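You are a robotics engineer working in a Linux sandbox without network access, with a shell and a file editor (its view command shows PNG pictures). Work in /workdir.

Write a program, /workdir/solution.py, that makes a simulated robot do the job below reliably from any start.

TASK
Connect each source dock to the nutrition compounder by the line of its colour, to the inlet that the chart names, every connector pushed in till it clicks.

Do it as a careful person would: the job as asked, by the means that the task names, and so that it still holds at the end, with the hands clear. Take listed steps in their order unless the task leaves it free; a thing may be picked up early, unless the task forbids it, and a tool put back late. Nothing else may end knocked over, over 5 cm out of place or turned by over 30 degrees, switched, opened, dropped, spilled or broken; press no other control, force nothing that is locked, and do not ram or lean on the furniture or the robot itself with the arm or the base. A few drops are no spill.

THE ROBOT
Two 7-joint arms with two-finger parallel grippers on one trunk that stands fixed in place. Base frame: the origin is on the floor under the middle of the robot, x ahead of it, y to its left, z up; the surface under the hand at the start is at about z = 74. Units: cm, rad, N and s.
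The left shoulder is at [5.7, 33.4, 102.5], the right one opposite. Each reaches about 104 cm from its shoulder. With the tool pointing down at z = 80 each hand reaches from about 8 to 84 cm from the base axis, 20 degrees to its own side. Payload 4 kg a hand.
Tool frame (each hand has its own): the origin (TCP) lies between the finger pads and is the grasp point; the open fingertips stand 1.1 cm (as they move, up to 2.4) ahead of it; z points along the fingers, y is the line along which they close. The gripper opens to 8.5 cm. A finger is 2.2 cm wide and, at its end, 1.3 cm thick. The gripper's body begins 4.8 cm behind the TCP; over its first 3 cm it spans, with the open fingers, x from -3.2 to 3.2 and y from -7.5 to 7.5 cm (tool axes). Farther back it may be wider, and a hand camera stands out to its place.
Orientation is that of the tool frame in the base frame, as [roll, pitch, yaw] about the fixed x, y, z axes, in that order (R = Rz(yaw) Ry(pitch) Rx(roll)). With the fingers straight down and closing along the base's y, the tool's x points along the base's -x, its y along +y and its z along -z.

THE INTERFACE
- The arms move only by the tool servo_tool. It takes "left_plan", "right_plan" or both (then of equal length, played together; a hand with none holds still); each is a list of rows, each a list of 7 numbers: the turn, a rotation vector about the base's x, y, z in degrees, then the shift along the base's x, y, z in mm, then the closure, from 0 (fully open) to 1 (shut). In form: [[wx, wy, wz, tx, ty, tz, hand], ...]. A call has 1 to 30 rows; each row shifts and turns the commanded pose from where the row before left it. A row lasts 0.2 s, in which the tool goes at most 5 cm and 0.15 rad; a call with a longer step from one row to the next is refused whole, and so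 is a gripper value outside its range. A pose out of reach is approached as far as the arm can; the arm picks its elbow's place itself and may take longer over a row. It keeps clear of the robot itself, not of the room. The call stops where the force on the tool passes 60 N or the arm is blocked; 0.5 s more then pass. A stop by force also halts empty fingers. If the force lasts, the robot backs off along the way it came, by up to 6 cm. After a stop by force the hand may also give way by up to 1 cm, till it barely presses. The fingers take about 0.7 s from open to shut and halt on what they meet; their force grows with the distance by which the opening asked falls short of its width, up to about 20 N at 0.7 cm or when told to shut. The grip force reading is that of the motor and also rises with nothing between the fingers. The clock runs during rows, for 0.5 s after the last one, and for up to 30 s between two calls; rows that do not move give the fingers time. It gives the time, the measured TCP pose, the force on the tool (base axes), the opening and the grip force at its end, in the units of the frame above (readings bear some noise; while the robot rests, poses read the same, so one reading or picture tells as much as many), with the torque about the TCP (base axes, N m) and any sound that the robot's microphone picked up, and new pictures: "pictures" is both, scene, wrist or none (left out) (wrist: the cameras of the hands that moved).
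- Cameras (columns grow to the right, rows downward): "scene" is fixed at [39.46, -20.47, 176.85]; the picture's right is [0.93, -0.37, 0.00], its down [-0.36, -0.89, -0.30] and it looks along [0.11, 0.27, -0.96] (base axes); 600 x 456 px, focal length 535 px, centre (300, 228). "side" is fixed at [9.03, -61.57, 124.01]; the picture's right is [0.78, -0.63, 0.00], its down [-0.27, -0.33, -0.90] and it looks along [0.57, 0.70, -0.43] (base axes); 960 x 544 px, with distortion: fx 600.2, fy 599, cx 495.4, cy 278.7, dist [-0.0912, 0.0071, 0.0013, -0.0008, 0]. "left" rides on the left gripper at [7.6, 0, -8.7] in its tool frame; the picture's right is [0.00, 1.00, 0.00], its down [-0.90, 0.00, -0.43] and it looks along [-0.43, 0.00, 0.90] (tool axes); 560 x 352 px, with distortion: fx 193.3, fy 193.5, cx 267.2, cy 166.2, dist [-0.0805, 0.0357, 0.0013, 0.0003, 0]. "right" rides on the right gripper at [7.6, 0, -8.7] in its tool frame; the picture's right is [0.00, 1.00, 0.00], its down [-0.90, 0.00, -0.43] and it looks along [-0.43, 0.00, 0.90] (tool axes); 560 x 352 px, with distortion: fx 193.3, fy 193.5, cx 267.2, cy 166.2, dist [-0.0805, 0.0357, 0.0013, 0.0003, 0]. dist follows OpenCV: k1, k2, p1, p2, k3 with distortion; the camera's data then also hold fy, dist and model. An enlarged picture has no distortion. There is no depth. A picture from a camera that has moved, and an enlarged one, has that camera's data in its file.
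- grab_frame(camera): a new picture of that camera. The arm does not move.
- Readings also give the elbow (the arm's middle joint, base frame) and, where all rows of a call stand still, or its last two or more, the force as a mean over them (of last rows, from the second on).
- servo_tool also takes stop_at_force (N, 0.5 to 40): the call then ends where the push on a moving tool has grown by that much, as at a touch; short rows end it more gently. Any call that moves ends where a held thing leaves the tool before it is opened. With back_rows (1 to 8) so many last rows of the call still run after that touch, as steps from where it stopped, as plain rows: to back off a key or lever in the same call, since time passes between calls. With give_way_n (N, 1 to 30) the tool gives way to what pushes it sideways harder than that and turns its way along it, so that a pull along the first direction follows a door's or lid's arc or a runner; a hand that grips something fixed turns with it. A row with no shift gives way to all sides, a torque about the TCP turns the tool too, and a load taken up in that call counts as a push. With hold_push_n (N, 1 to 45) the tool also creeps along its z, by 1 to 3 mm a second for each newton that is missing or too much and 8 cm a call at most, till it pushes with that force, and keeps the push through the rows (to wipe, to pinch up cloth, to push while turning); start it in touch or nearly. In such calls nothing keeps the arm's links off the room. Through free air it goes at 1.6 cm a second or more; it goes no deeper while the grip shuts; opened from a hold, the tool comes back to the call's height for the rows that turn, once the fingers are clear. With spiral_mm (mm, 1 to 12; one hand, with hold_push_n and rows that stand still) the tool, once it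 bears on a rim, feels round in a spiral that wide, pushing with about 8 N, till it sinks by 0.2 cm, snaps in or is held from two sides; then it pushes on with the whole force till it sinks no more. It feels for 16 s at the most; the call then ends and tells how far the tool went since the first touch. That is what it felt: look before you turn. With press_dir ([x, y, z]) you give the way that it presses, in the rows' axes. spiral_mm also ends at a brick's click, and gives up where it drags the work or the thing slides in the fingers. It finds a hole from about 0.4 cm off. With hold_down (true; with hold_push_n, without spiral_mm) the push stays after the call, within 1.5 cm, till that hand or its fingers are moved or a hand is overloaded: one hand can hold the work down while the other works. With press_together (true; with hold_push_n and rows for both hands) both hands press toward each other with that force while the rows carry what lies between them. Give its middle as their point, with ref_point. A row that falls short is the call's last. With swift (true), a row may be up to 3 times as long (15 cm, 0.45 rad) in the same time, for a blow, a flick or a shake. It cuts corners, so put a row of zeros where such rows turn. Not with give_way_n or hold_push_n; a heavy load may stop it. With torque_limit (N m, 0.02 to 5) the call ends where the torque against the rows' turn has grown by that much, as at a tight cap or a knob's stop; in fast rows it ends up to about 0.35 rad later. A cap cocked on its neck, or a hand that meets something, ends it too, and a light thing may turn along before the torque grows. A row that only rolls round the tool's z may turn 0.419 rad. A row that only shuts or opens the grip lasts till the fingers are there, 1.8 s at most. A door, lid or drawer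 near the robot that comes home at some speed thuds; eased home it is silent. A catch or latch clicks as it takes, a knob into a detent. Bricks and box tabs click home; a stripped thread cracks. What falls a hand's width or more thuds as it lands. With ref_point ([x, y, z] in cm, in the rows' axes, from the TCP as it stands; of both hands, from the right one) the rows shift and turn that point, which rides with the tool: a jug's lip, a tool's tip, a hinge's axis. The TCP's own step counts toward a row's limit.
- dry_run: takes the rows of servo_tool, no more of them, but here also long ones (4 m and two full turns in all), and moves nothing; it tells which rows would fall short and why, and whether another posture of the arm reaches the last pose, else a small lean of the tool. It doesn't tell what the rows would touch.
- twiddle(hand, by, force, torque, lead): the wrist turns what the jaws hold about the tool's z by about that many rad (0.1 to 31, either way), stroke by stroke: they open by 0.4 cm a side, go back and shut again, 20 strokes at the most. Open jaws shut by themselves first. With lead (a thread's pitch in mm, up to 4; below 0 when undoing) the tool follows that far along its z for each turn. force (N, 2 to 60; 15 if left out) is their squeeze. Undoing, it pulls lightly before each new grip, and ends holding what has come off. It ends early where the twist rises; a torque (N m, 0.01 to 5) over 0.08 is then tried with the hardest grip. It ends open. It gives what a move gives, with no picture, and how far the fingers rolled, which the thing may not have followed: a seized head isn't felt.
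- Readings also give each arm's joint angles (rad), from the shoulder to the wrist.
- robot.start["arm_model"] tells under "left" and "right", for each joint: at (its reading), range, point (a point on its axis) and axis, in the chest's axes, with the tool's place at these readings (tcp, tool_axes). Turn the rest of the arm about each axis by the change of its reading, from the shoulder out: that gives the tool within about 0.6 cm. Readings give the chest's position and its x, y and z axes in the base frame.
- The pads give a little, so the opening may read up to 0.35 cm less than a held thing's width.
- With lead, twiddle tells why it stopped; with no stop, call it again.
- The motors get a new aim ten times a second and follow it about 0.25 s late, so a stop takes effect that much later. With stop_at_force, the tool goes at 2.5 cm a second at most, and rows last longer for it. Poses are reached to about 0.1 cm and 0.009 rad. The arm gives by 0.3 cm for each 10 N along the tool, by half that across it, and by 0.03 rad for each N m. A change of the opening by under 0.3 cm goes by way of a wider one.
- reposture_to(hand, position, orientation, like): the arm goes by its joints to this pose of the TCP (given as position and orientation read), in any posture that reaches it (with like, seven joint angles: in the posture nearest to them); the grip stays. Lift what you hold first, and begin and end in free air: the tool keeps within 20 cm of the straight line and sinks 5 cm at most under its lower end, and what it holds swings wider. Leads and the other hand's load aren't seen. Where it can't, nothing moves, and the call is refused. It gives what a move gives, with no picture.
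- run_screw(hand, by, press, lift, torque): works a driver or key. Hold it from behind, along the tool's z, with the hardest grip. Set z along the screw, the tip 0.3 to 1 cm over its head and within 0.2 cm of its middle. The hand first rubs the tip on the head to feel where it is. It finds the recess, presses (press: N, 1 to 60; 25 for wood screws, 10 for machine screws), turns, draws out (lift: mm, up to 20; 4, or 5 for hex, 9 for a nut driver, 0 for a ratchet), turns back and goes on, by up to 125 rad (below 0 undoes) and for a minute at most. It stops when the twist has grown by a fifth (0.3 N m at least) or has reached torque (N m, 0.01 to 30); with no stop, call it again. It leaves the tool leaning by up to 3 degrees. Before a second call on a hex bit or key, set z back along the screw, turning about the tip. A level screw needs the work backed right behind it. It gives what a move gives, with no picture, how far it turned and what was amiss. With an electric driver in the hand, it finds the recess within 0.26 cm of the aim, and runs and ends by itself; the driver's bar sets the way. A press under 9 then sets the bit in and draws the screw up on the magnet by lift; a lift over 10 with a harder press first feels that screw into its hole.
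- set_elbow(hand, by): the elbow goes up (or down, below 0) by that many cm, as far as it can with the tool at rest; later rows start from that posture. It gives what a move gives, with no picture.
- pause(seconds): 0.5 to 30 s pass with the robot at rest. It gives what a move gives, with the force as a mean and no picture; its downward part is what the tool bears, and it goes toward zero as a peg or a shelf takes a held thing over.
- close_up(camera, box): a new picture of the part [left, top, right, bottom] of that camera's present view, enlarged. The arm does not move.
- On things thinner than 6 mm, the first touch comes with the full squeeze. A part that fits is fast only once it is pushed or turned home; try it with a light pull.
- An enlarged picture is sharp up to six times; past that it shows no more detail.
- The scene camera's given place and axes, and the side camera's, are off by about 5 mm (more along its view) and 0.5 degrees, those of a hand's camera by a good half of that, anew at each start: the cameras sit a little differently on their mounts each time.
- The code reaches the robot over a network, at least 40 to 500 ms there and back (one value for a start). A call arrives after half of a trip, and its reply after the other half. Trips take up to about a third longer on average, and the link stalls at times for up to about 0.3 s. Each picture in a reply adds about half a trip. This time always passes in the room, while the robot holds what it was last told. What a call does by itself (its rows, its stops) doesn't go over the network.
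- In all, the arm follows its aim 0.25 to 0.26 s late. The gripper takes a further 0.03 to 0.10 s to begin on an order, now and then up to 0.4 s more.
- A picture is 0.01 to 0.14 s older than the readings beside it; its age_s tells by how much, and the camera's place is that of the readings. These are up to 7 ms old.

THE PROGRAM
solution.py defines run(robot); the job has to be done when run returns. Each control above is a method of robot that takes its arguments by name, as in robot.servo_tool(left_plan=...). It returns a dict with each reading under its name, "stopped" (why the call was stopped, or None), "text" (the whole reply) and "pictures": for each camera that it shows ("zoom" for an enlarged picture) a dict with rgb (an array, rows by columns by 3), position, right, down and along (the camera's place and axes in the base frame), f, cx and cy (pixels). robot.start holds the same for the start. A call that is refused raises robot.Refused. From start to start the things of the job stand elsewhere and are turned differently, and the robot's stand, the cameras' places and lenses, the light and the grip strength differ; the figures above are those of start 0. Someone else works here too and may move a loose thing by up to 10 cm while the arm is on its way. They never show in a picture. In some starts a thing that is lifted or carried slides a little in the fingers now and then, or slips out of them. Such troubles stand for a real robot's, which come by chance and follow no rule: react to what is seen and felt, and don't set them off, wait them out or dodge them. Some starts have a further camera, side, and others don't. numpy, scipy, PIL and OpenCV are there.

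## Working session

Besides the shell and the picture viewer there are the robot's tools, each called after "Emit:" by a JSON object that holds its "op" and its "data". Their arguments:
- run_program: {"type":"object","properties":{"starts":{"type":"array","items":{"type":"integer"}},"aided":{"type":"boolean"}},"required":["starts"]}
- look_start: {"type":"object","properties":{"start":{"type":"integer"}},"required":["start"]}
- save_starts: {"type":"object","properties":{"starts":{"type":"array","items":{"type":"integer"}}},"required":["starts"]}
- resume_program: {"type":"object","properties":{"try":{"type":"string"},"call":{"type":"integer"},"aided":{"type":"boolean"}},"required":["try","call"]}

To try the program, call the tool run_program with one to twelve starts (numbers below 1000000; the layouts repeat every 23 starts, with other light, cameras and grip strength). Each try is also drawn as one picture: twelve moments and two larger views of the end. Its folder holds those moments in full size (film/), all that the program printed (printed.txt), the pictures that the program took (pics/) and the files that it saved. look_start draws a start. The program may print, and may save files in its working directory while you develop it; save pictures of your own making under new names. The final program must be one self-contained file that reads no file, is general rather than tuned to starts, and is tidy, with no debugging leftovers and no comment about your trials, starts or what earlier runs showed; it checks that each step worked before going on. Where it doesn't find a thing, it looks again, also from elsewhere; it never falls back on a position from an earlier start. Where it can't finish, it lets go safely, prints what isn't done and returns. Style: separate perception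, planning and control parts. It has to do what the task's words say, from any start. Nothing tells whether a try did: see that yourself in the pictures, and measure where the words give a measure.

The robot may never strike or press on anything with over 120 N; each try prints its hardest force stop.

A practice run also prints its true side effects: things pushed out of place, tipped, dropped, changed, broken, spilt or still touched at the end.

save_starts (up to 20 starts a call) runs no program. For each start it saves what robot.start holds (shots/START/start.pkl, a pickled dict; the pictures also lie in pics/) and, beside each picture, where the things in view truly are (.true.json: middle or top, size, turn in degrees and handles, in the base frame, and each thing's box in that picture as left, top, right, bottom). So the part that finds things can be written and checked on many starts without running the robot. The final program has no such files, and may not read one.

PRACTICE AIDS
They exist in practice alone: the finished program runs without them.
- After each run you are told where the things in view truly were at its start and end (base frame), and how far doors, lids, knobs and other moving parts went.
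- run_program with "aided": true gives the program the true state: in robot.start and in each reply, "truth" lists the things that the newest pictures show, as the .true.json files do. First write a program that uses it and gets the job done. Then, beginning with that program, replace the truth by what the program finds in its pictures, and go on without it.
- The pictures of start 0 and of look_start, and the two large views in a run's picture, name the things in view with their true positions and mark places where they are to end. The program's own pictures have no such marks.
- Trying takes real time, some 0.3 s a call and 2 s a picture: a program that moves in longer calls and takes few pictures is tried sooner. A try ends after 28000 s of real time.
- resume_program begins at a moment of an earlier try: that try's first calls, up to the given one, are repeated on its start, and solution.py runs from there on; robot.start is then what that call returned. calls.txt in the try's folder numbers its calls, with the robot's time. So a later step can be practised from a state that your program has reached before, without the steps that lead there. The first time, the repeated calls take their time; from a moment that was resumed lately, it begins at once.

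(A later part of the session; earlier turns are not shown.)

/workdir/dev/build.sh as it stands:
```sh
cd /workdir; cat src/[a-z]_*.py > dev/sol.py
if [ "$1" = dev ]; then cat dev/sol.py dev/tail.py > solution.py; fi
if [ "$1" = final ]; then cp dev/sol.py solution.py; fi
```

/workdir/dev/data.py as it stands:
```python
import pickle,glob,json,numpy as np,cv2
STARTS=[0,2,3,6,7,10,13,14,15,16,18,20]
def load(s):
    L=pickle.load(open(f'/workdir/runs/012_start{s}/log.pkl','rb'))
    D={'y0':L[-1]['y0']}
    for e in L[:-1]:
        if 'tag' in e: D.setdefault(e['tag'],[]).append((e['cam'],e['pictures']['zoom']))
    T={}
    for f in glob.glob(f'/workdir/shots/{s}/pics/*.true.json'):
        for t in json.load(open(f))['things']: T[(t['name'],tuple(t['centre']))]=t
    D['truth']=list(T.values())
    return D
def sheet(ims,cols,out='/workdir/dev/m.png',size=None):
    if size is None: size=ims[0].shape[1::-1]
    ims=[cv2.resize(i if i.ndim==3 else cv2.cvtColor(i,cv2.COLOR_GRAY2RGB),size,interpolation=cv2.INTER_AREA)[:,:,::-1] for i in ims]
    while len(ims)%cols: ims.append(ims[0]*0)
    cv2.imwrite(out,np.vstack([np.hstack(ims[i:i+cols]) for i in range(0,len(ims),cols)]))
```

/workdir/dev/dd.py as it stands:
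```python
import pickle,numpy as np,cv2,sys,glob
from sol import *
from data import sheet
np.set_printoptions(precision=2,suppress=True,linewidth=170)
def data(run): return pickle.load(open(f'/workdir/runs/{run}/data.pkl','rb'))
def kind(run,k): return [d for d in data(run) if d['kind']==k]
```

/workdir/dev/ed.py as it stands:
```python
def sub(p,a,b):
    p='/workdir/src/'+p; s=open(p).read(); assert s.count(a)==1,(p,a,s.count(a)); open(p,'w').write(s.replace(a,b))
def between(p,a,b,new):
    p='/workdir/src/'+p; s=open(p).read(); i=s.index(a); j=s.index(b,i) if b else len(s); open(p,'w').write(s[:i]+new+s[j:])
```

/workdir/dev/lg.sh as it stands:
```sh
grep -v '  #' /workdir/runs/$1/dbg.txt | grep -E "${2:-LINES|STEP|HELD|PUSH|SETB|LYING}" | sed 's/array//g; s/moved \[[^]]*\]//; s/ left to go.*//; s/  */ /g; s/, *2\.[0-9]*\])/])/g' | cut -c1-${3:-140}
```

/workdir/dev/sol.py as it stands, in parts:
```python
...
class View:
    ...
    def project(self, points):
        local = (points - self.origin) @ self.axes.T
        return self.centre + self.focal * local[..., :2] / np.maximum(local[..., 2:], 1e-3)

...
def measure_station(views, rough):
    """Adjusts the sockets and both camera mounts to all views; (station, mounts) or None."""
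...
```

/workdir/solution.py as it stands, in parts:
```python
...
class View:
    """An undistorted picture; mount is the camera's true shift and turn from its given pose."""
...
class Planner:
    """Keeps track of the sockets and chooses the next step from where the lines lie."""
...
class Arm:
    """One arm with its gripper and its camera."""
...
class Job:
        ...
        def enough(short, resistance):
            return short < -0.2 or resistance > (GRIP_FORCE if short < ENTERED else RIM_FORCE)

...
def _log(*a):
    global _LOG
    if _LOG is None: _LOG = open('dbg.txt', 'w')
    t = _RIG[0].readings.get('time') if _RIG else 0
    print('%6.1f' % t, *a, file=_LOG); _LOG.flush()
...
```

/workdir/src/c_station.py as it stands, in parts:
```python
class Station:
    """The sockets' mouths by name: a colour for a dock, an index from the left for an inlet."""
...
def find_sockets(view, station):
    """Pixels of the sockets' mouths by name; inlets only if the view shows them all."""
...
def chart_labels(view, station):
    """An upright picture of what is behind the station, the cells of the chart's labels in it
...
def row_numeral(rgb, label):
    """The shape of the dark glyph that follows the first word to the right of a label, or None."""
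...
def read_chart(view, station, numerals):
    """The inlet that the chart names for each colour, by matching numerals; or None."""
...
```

View /workdir/dev/m.png

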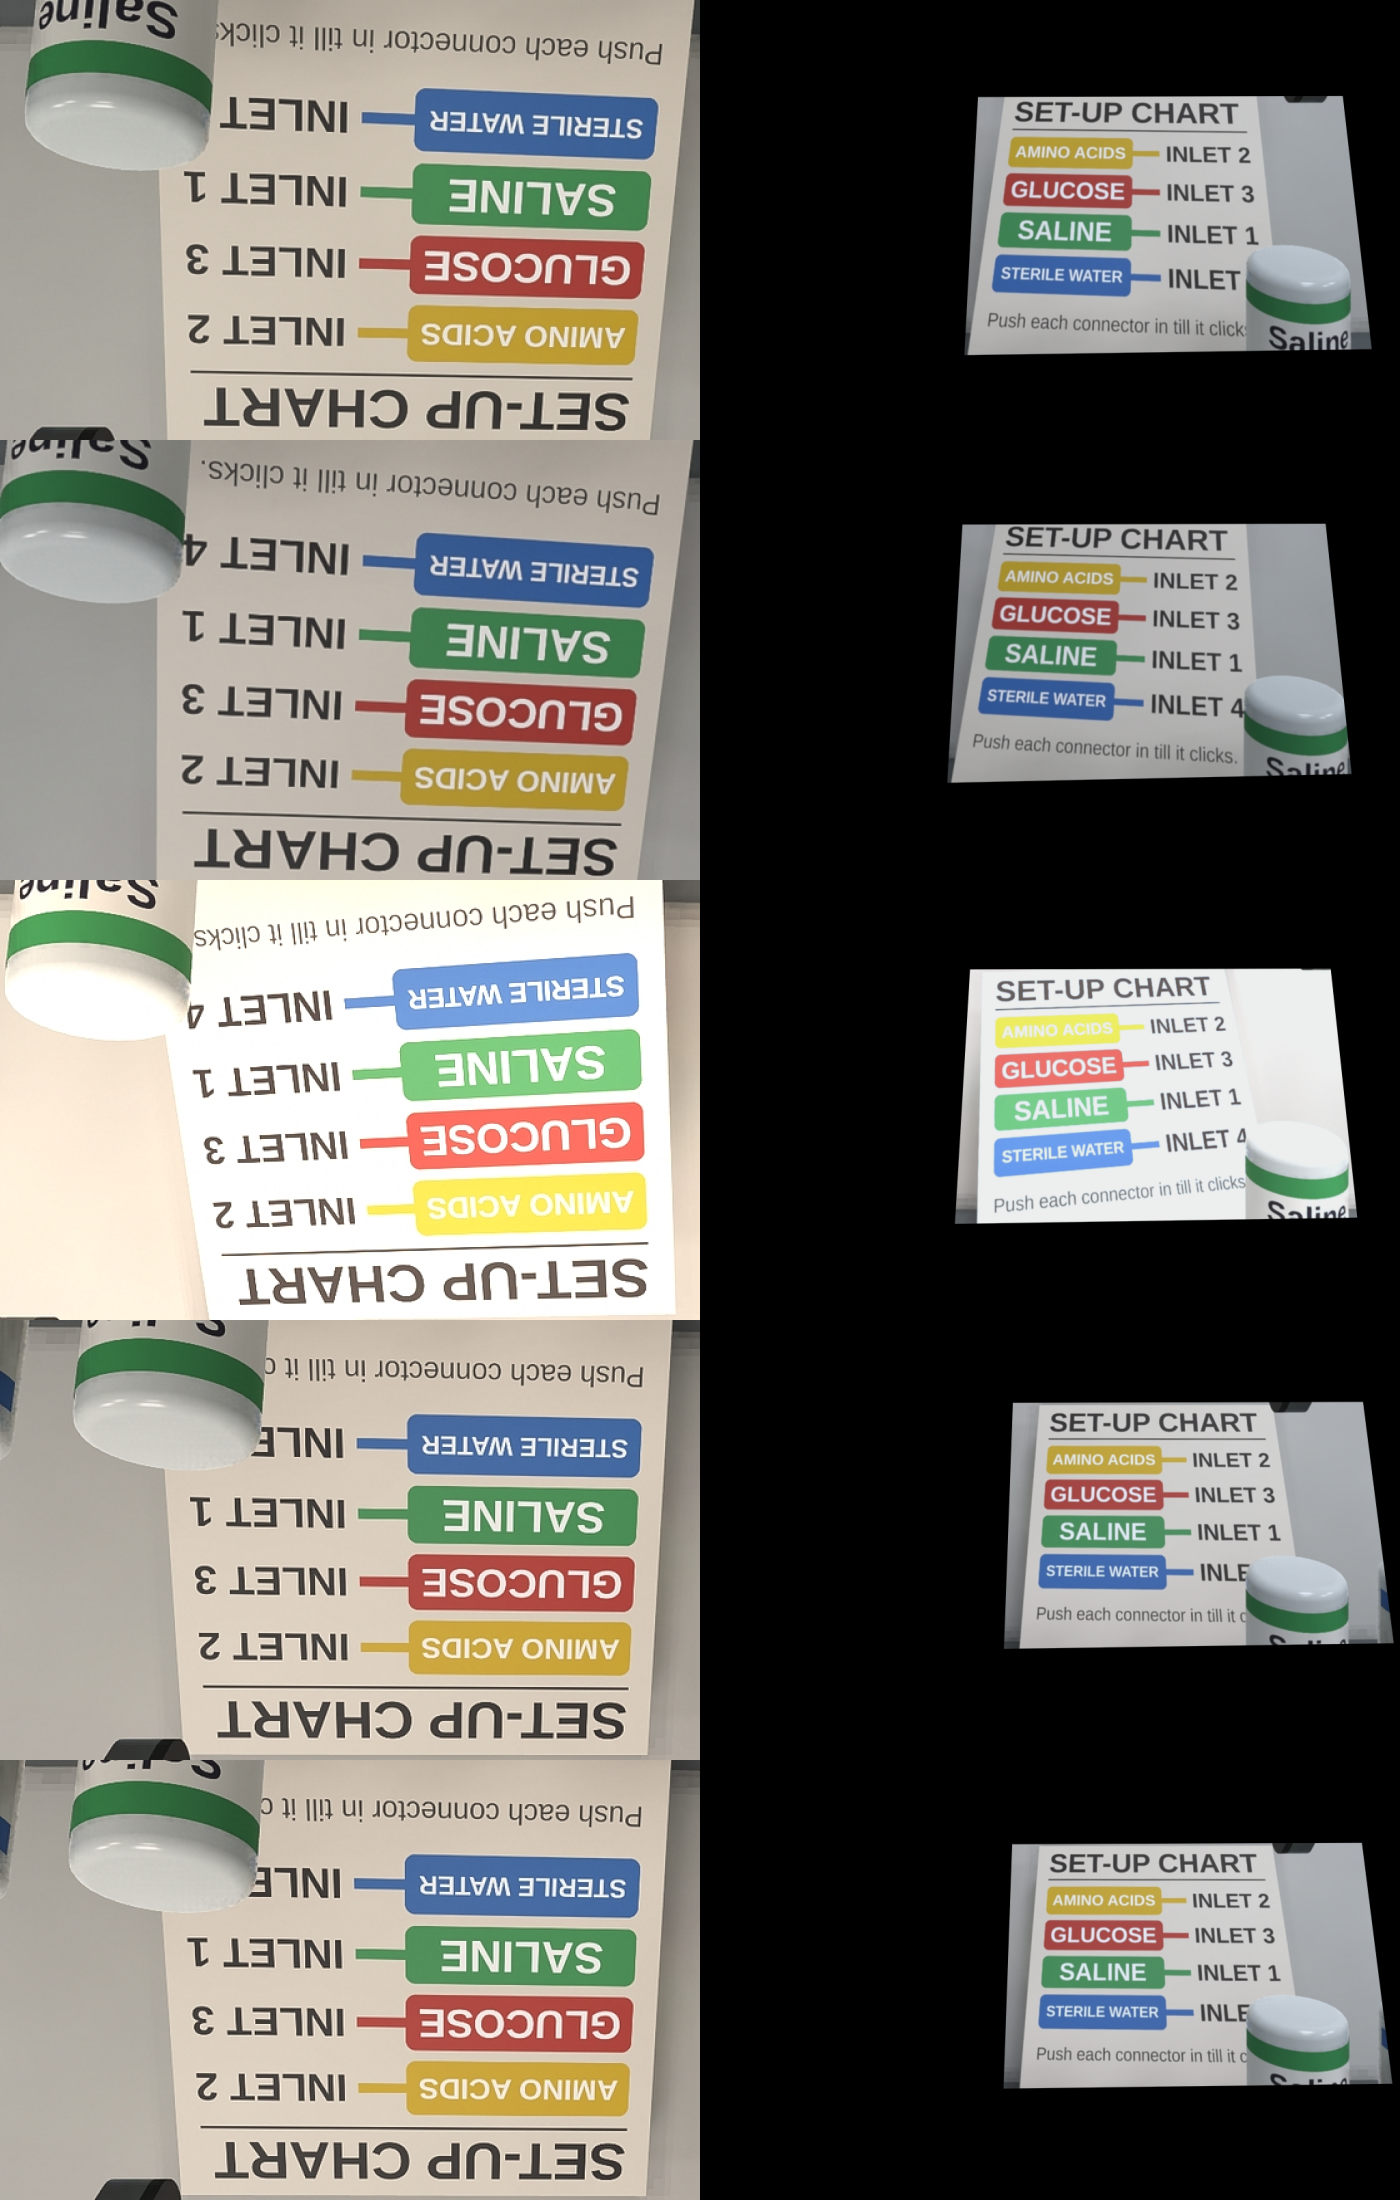

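```bash
cd /workdir/dev; cat > e1.py <<'E'
from ed import *
C='c_station.py'
between(C,'def read_chart',None,'''def read_chart(view, station, numerals):
    """The inlet that the chart names for each colour, by matching numerals; or None.
    One numeral may be hidden, since each inlet is named once."""
    chart = chart_labels(view, station)
    if chart is None:
        return None
    rgb, labels, _ = chart
    likeness = np.zeros((len(labels), len(numerals)))
    for row, label in zip(likeness, labels.values()):
        shape = row_numeral(rgb, label)
        if shape is not None and (numerals @ shape).max() > 0.7:
            row[:] = numerals @ shape
    rows = range(len(labels))
    best, second = sorted(permutations(rows), key=lambda order: -likeness[rows, order].sum())[:2]
    lead = likeness[rows, best].sum() - likeness[rows, second].sum()
    unread = np.sum(likeness[rows, best] < 0.7)
    return dict(zip(labels, best)) if unread <= 1 and lead > 0.1 else None


''')
E
python3 e1.py; cd ..; sh dev/build.sh; cd dev; python3 - <<'E'
from dd import *
import os
o=[]
for r in sorted(os.listdir('../runs')):
    if r[:3] not in ('015','016','017','018'): continue
    st=Station(kind(r,'cal')[-1]['sockets'])
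    for d in kind(r,'chart'): c=read_chart(View(*d['view']),st,d['numerals']); o.append(c and ''.join(map(str,c.values())))
print(*o)
E
cat > faults.py <<'E'


# ======== fault injection ========
import sys as _sys
_N = Counter(); _DUE = []
_play = Arm.play
def _fplay(self, rows, **o):
    who = [f.f_code.co_name for f in (_sys._getframe(1), _sys._getframe(2))]
    key = who[1] if who[0] == 'move' else who[0]
    if self.holding and len(rows) > 2:
        for f in list(_DUE):
            if f['where'] == key:
                if f['skip']: f['skip'] -= 1; continue
                _DUE.remove(f); k = max(1, int(len(rows) * f['at']))
                _log('FAULT drop in', key)
                _play(self, rows[:k] + [[0] * 6 + [0.6]] * 5 + [[0] * 6 + [1.0]] * 4)
                return 'the held thing left the tool'
    return _play(self, rows, **o)
Arm.play = _fplay
_S = _SCEN[int(abs(0)) if len(_SCEN) == 1 else 0]
def _count(name):
    _N[name] += 1; return _S.get((name, _N[name]))
_shift, _plug, _insert, _next, _push = Job.shift, Job.plug, Job.insert, Planner.next_step, Arm.push_home
def _fshift(self, arm, step):
    f = _count('shift'); _DUE[:] = [dict(f)] if f else []; return _shift(self, arm, step)
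def _fplug(self, arm, step):
    f = _count('plug'); _DUE[:] = [dict(f)] if f else []; return _plug(self, arm, step)
def _finsert(self, arm, step, hold, aim):
    f = _count('insert')
    if f is not None: _log('FAULT aim', f); aim = aim + np.array(f)
    return _insert(self, arm, step, hold, aim)
def _fnext(self, lines):
    f = _count('survey')
    if f is not None:
        _log('FAULT moved', f)
        lines = {c: replace(l, points=l.points + f, connectors=[replace(n, shoulder=n.shoulder + f) for n in l.connectors]) for c, l in lines.items()}
    return _next(self, lines)
def _fpush(self, seat, d, enough):
    f = _count('push')
    if f is not None:
        _log('FAULT push ends at', f); return _push(self, seat, d, lambda s, r: s < f or enough(s, r))
    return _push(self, seat, d, enough)
Job.shift, Job.plug, Job.insert, Planner.next_step, Arm.push_home = _fshift, _fplug, _finsert, _fnext, _fpush
_run1 = run
def run(robot):
    global _S
    _S = _SCEN[_PICK(robot) % len(_SCEN)]; _run1(robot)
E
cat > scen1.py <<'E'

def _D(where, skip, at): return dict(where=where, skip=skip, at=at)
_SCEN = [
 {('shift', 1): _D('shift', 0, .45), ('shift', 3): _D('shift', 1, .2), ('plug', 1): _D('measure_hold', 0, .6), ('plug', 3): _D('measure_hold', 0, .7),
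  ('plug', 5): _D('insert', 0, .95), ('plug', 7): _D('insert', 0, .95), ('plug', 9): _D('pick_up', 0, .8), ('plug', 11): _D('insert', 0, .95)},
 {('survey', 1): [0, 7., 0], ('survey', 7): [-5., 6, 0], ('insert', 1): [0, 0, .5], ('insert', 3): [0, .6, 0], ('insert', 5): [0, 0, -.9], ('insert', 7): [0, 0, 1.3],
  ('push', 10): .75, ('push', 12): .75, ('push', 13): 1.0},
]
def _PICK(robot): return 0
E
cd ..; sh dev/build.sh dev; cat dev/scen1.py dev/faults.py >> solution.py; python3 -c "import ast;ast.parse(open('solution.py').read())"
```

```text
2103 2103 2103 2103 2103 2103 2103 2103 2103 2103 2103 2103 2103 2103 2103 2103 2103 2103 2103 2103 2103 2103 2103 2103 2103 2103 2103 2103 2103 2103 2103 2103 2103 2103 2103 2103 2103 2103 2103 2103
```

Emit:
{"op": "run_program", "data": {"starts": [25,30], "aided": true}}

```text
start 25: the program ran to its end; ended at 1202 s after 564 calls; force stops 0; side effects: none; picture: runs/019_start25/film.png
truly, at the start (base frame, cm): yellow line middle [57.4, -16.8, 74.3]; yellow connector middle [67.8, -8.5, 74.7], turned -83.0 degrees; yellow connector middle [69.5, -22.4, 74.7], turned -83.0 degrees; red line middle [47.3, 8.5, 74.5]; red connector middle [53.1, 19.8, 74.7], turned -62.0 degrees; red connector middle [61.0, 8.6, 74.8], turned -60.0 degrees; green line middle [50.0, -39.4, 74.3]; green connector middle [59.9, -30.5, 74.7], turned -80.0 degrees; green connector middle [62.4, -44.3, 74.7], turned -80.0 degrees; blue line middle [56.3, 5.4, 74.3]; blue connector middle [68.3, 11.2, 74.7], turned -96.0 degrees; blue connector middle [66.8, -2.7, 74.7], turned -95.0 degrees; saline bottle middle [76.2, -22.0, 87.9], turned -90.0 degrees; sterile water bottle middle [76.2, -30.5, 87.9], turned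 -90.0 degrees; glucose bottle middle [76.3, 12.0, 87.9], turned -90.0 degrees; amino acid bottle middle [76.3, 20.5, 87.9], turned -90.0 degrees
truly, at the end (base frame, cm): yellow line middle [60.1, 8.7, 77.1]; yellow connector middle [70.1, 20.5, 79.0], turned -90.0 degrees; yellow connector middle [70.1, -2.8, 79.0], turned -90.0 degrees; red line middle [59.7, 2.5, 76.7]; red connector middle [70.1, 12.0, 79.0], turned -90.0 degrees; red connector middle [70.1, -7.2, 79.0], turned -90.0 degrees; green line middle [60.3, -10.1, 76.7]; green connector middle [70.1, 1.6, 79.0], turned -90.0 degrees; green connector middle [70.1, -22.0, 79.0], turned -90.0 degrees; blue line middle [59.7, -21.6, 76.8]; blue connector middle [70.1, -11.6, 79.0], turned -90.0 degrees; blue connector middle [70.1, -30.5, 79.0], turned -90.0 degrees
Setback: the right hand was stopped: the held thing left the tool.
Setback: the right hand was stopped: the held thing left the tool.
Setback: the right hand was stopped: the held thing left the tool.
Setback: the right hand was stopped: the held thing left the tool.
Setback: the right hand was stopped: the held thing left the tool.
Setback: the left hand was stopped: the held thing left the tool.
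Setback: the right hand was stopped: the held thing left the tool.
Setback: the right hand was stopped: the held thing left the tool.
All eight connectors have clicked in.

start 30: the program ran to its end; ended at 1244 s after 635 calls; force stops 0; side effects: none; picture: runs/019_start30/film.png
truly, at the start (base frame, cm): yellow line middle [49.0, -10.8, 74.4]; yellow connector middle [53.1, 2.0, 74.7], turned -51.0 degrees; yellow connector middle [61.9, -9.0, 74.7], turned -51.0 degrees; red line middle [55.6, 32.7, 74.3]; red connector middle [68.8, 32.6, 74.7], turned -122.0 degrees; red connector middle [61.4, 20.7, 74.7], turned -122.0 degrees; green line middle [52.9, -30.1, 74.3]; green connector middle [60.7, -19.4, 74.7], turned -68.0 degrees; green connector middle [66.0, -32.4, 74.7], turned -68.0 degrees; blue line middle [48.7, -0.4, 74.3]; blue connector middle [61.9, 0.4, 74.7], turned -118.0 degrees; blue connector middle [55.4, -11.9, 74.7], turned -118.0 degrees; saline bottle middle [76.2, -22.0, 87.9], turned -90.0 degrees; sterile water bottle middle [76.2, -30.5, 87.9], turned -90.0 degrees; glucose bottle middle [76.3, 12.0, 87.9], turned -90.0 degrees; amino acid bottle middle [76.3, 20.5, 87.9], turned -90.0 degrees
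truly, at the end (base frame, cm): yellow line middle [60.2, 8.5, 77.4]; yellow connector middle [70.1, 20.5, 79.0], turned -90.0 degrees; yellow connector middle [70.1, -2.8, 79.0], turned -90.0 degrees; red line middle [59.7, 2.9, 76.9]; red connector middle [70.1, 12.0, 79.0], turned -90.0 degrees; red connector middle [70.1, -7.2, 79.0], turned -91.0 degrees; green line middle [60.3, -10.1, 76.7]; green connector middle [70.2, 1.6, 79.0], turned -90.0 degrees; green connector middle [70.1, -22.0, 78.9], turned -90.0 degrees; blue line middle [59.5, -21.8, 76.7]; blue connector middle [69.9, -11.7, 79.0], turned -89.0 degrees; blue connector middle [70.1, -30.5, 78.9], turned -90.0 degrees
Setback: the right hand was stopped: the held thing left the tool.
Setback: the left hand was stopped: the held thing left the tool.
Setback: the left hand was stopped: the held thing left the tool.
Setback: the right hand was stopped: the held thing left the tool.
Setback: the right hand was stopped: the held thing left the tool.
Setback: the red line is no longer where it was.
Setback: the red line is no longer where it was.
Setback: the left hand was stopped: the held thing left the tool.
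Setback: the right hand was stopped: the held thing left the tool.
Setback: the right hand was stopped: the held thing left the tool.
Setback: the right hand was stopped: stopped in row 12 (right hand): the force on the tool changed by as much as was asked; the commanded pose now lies on the row's line, as far along as the tool got.
Setback: the yellow connector has to be gripped anew.
All eight connectors have clicked in.
```

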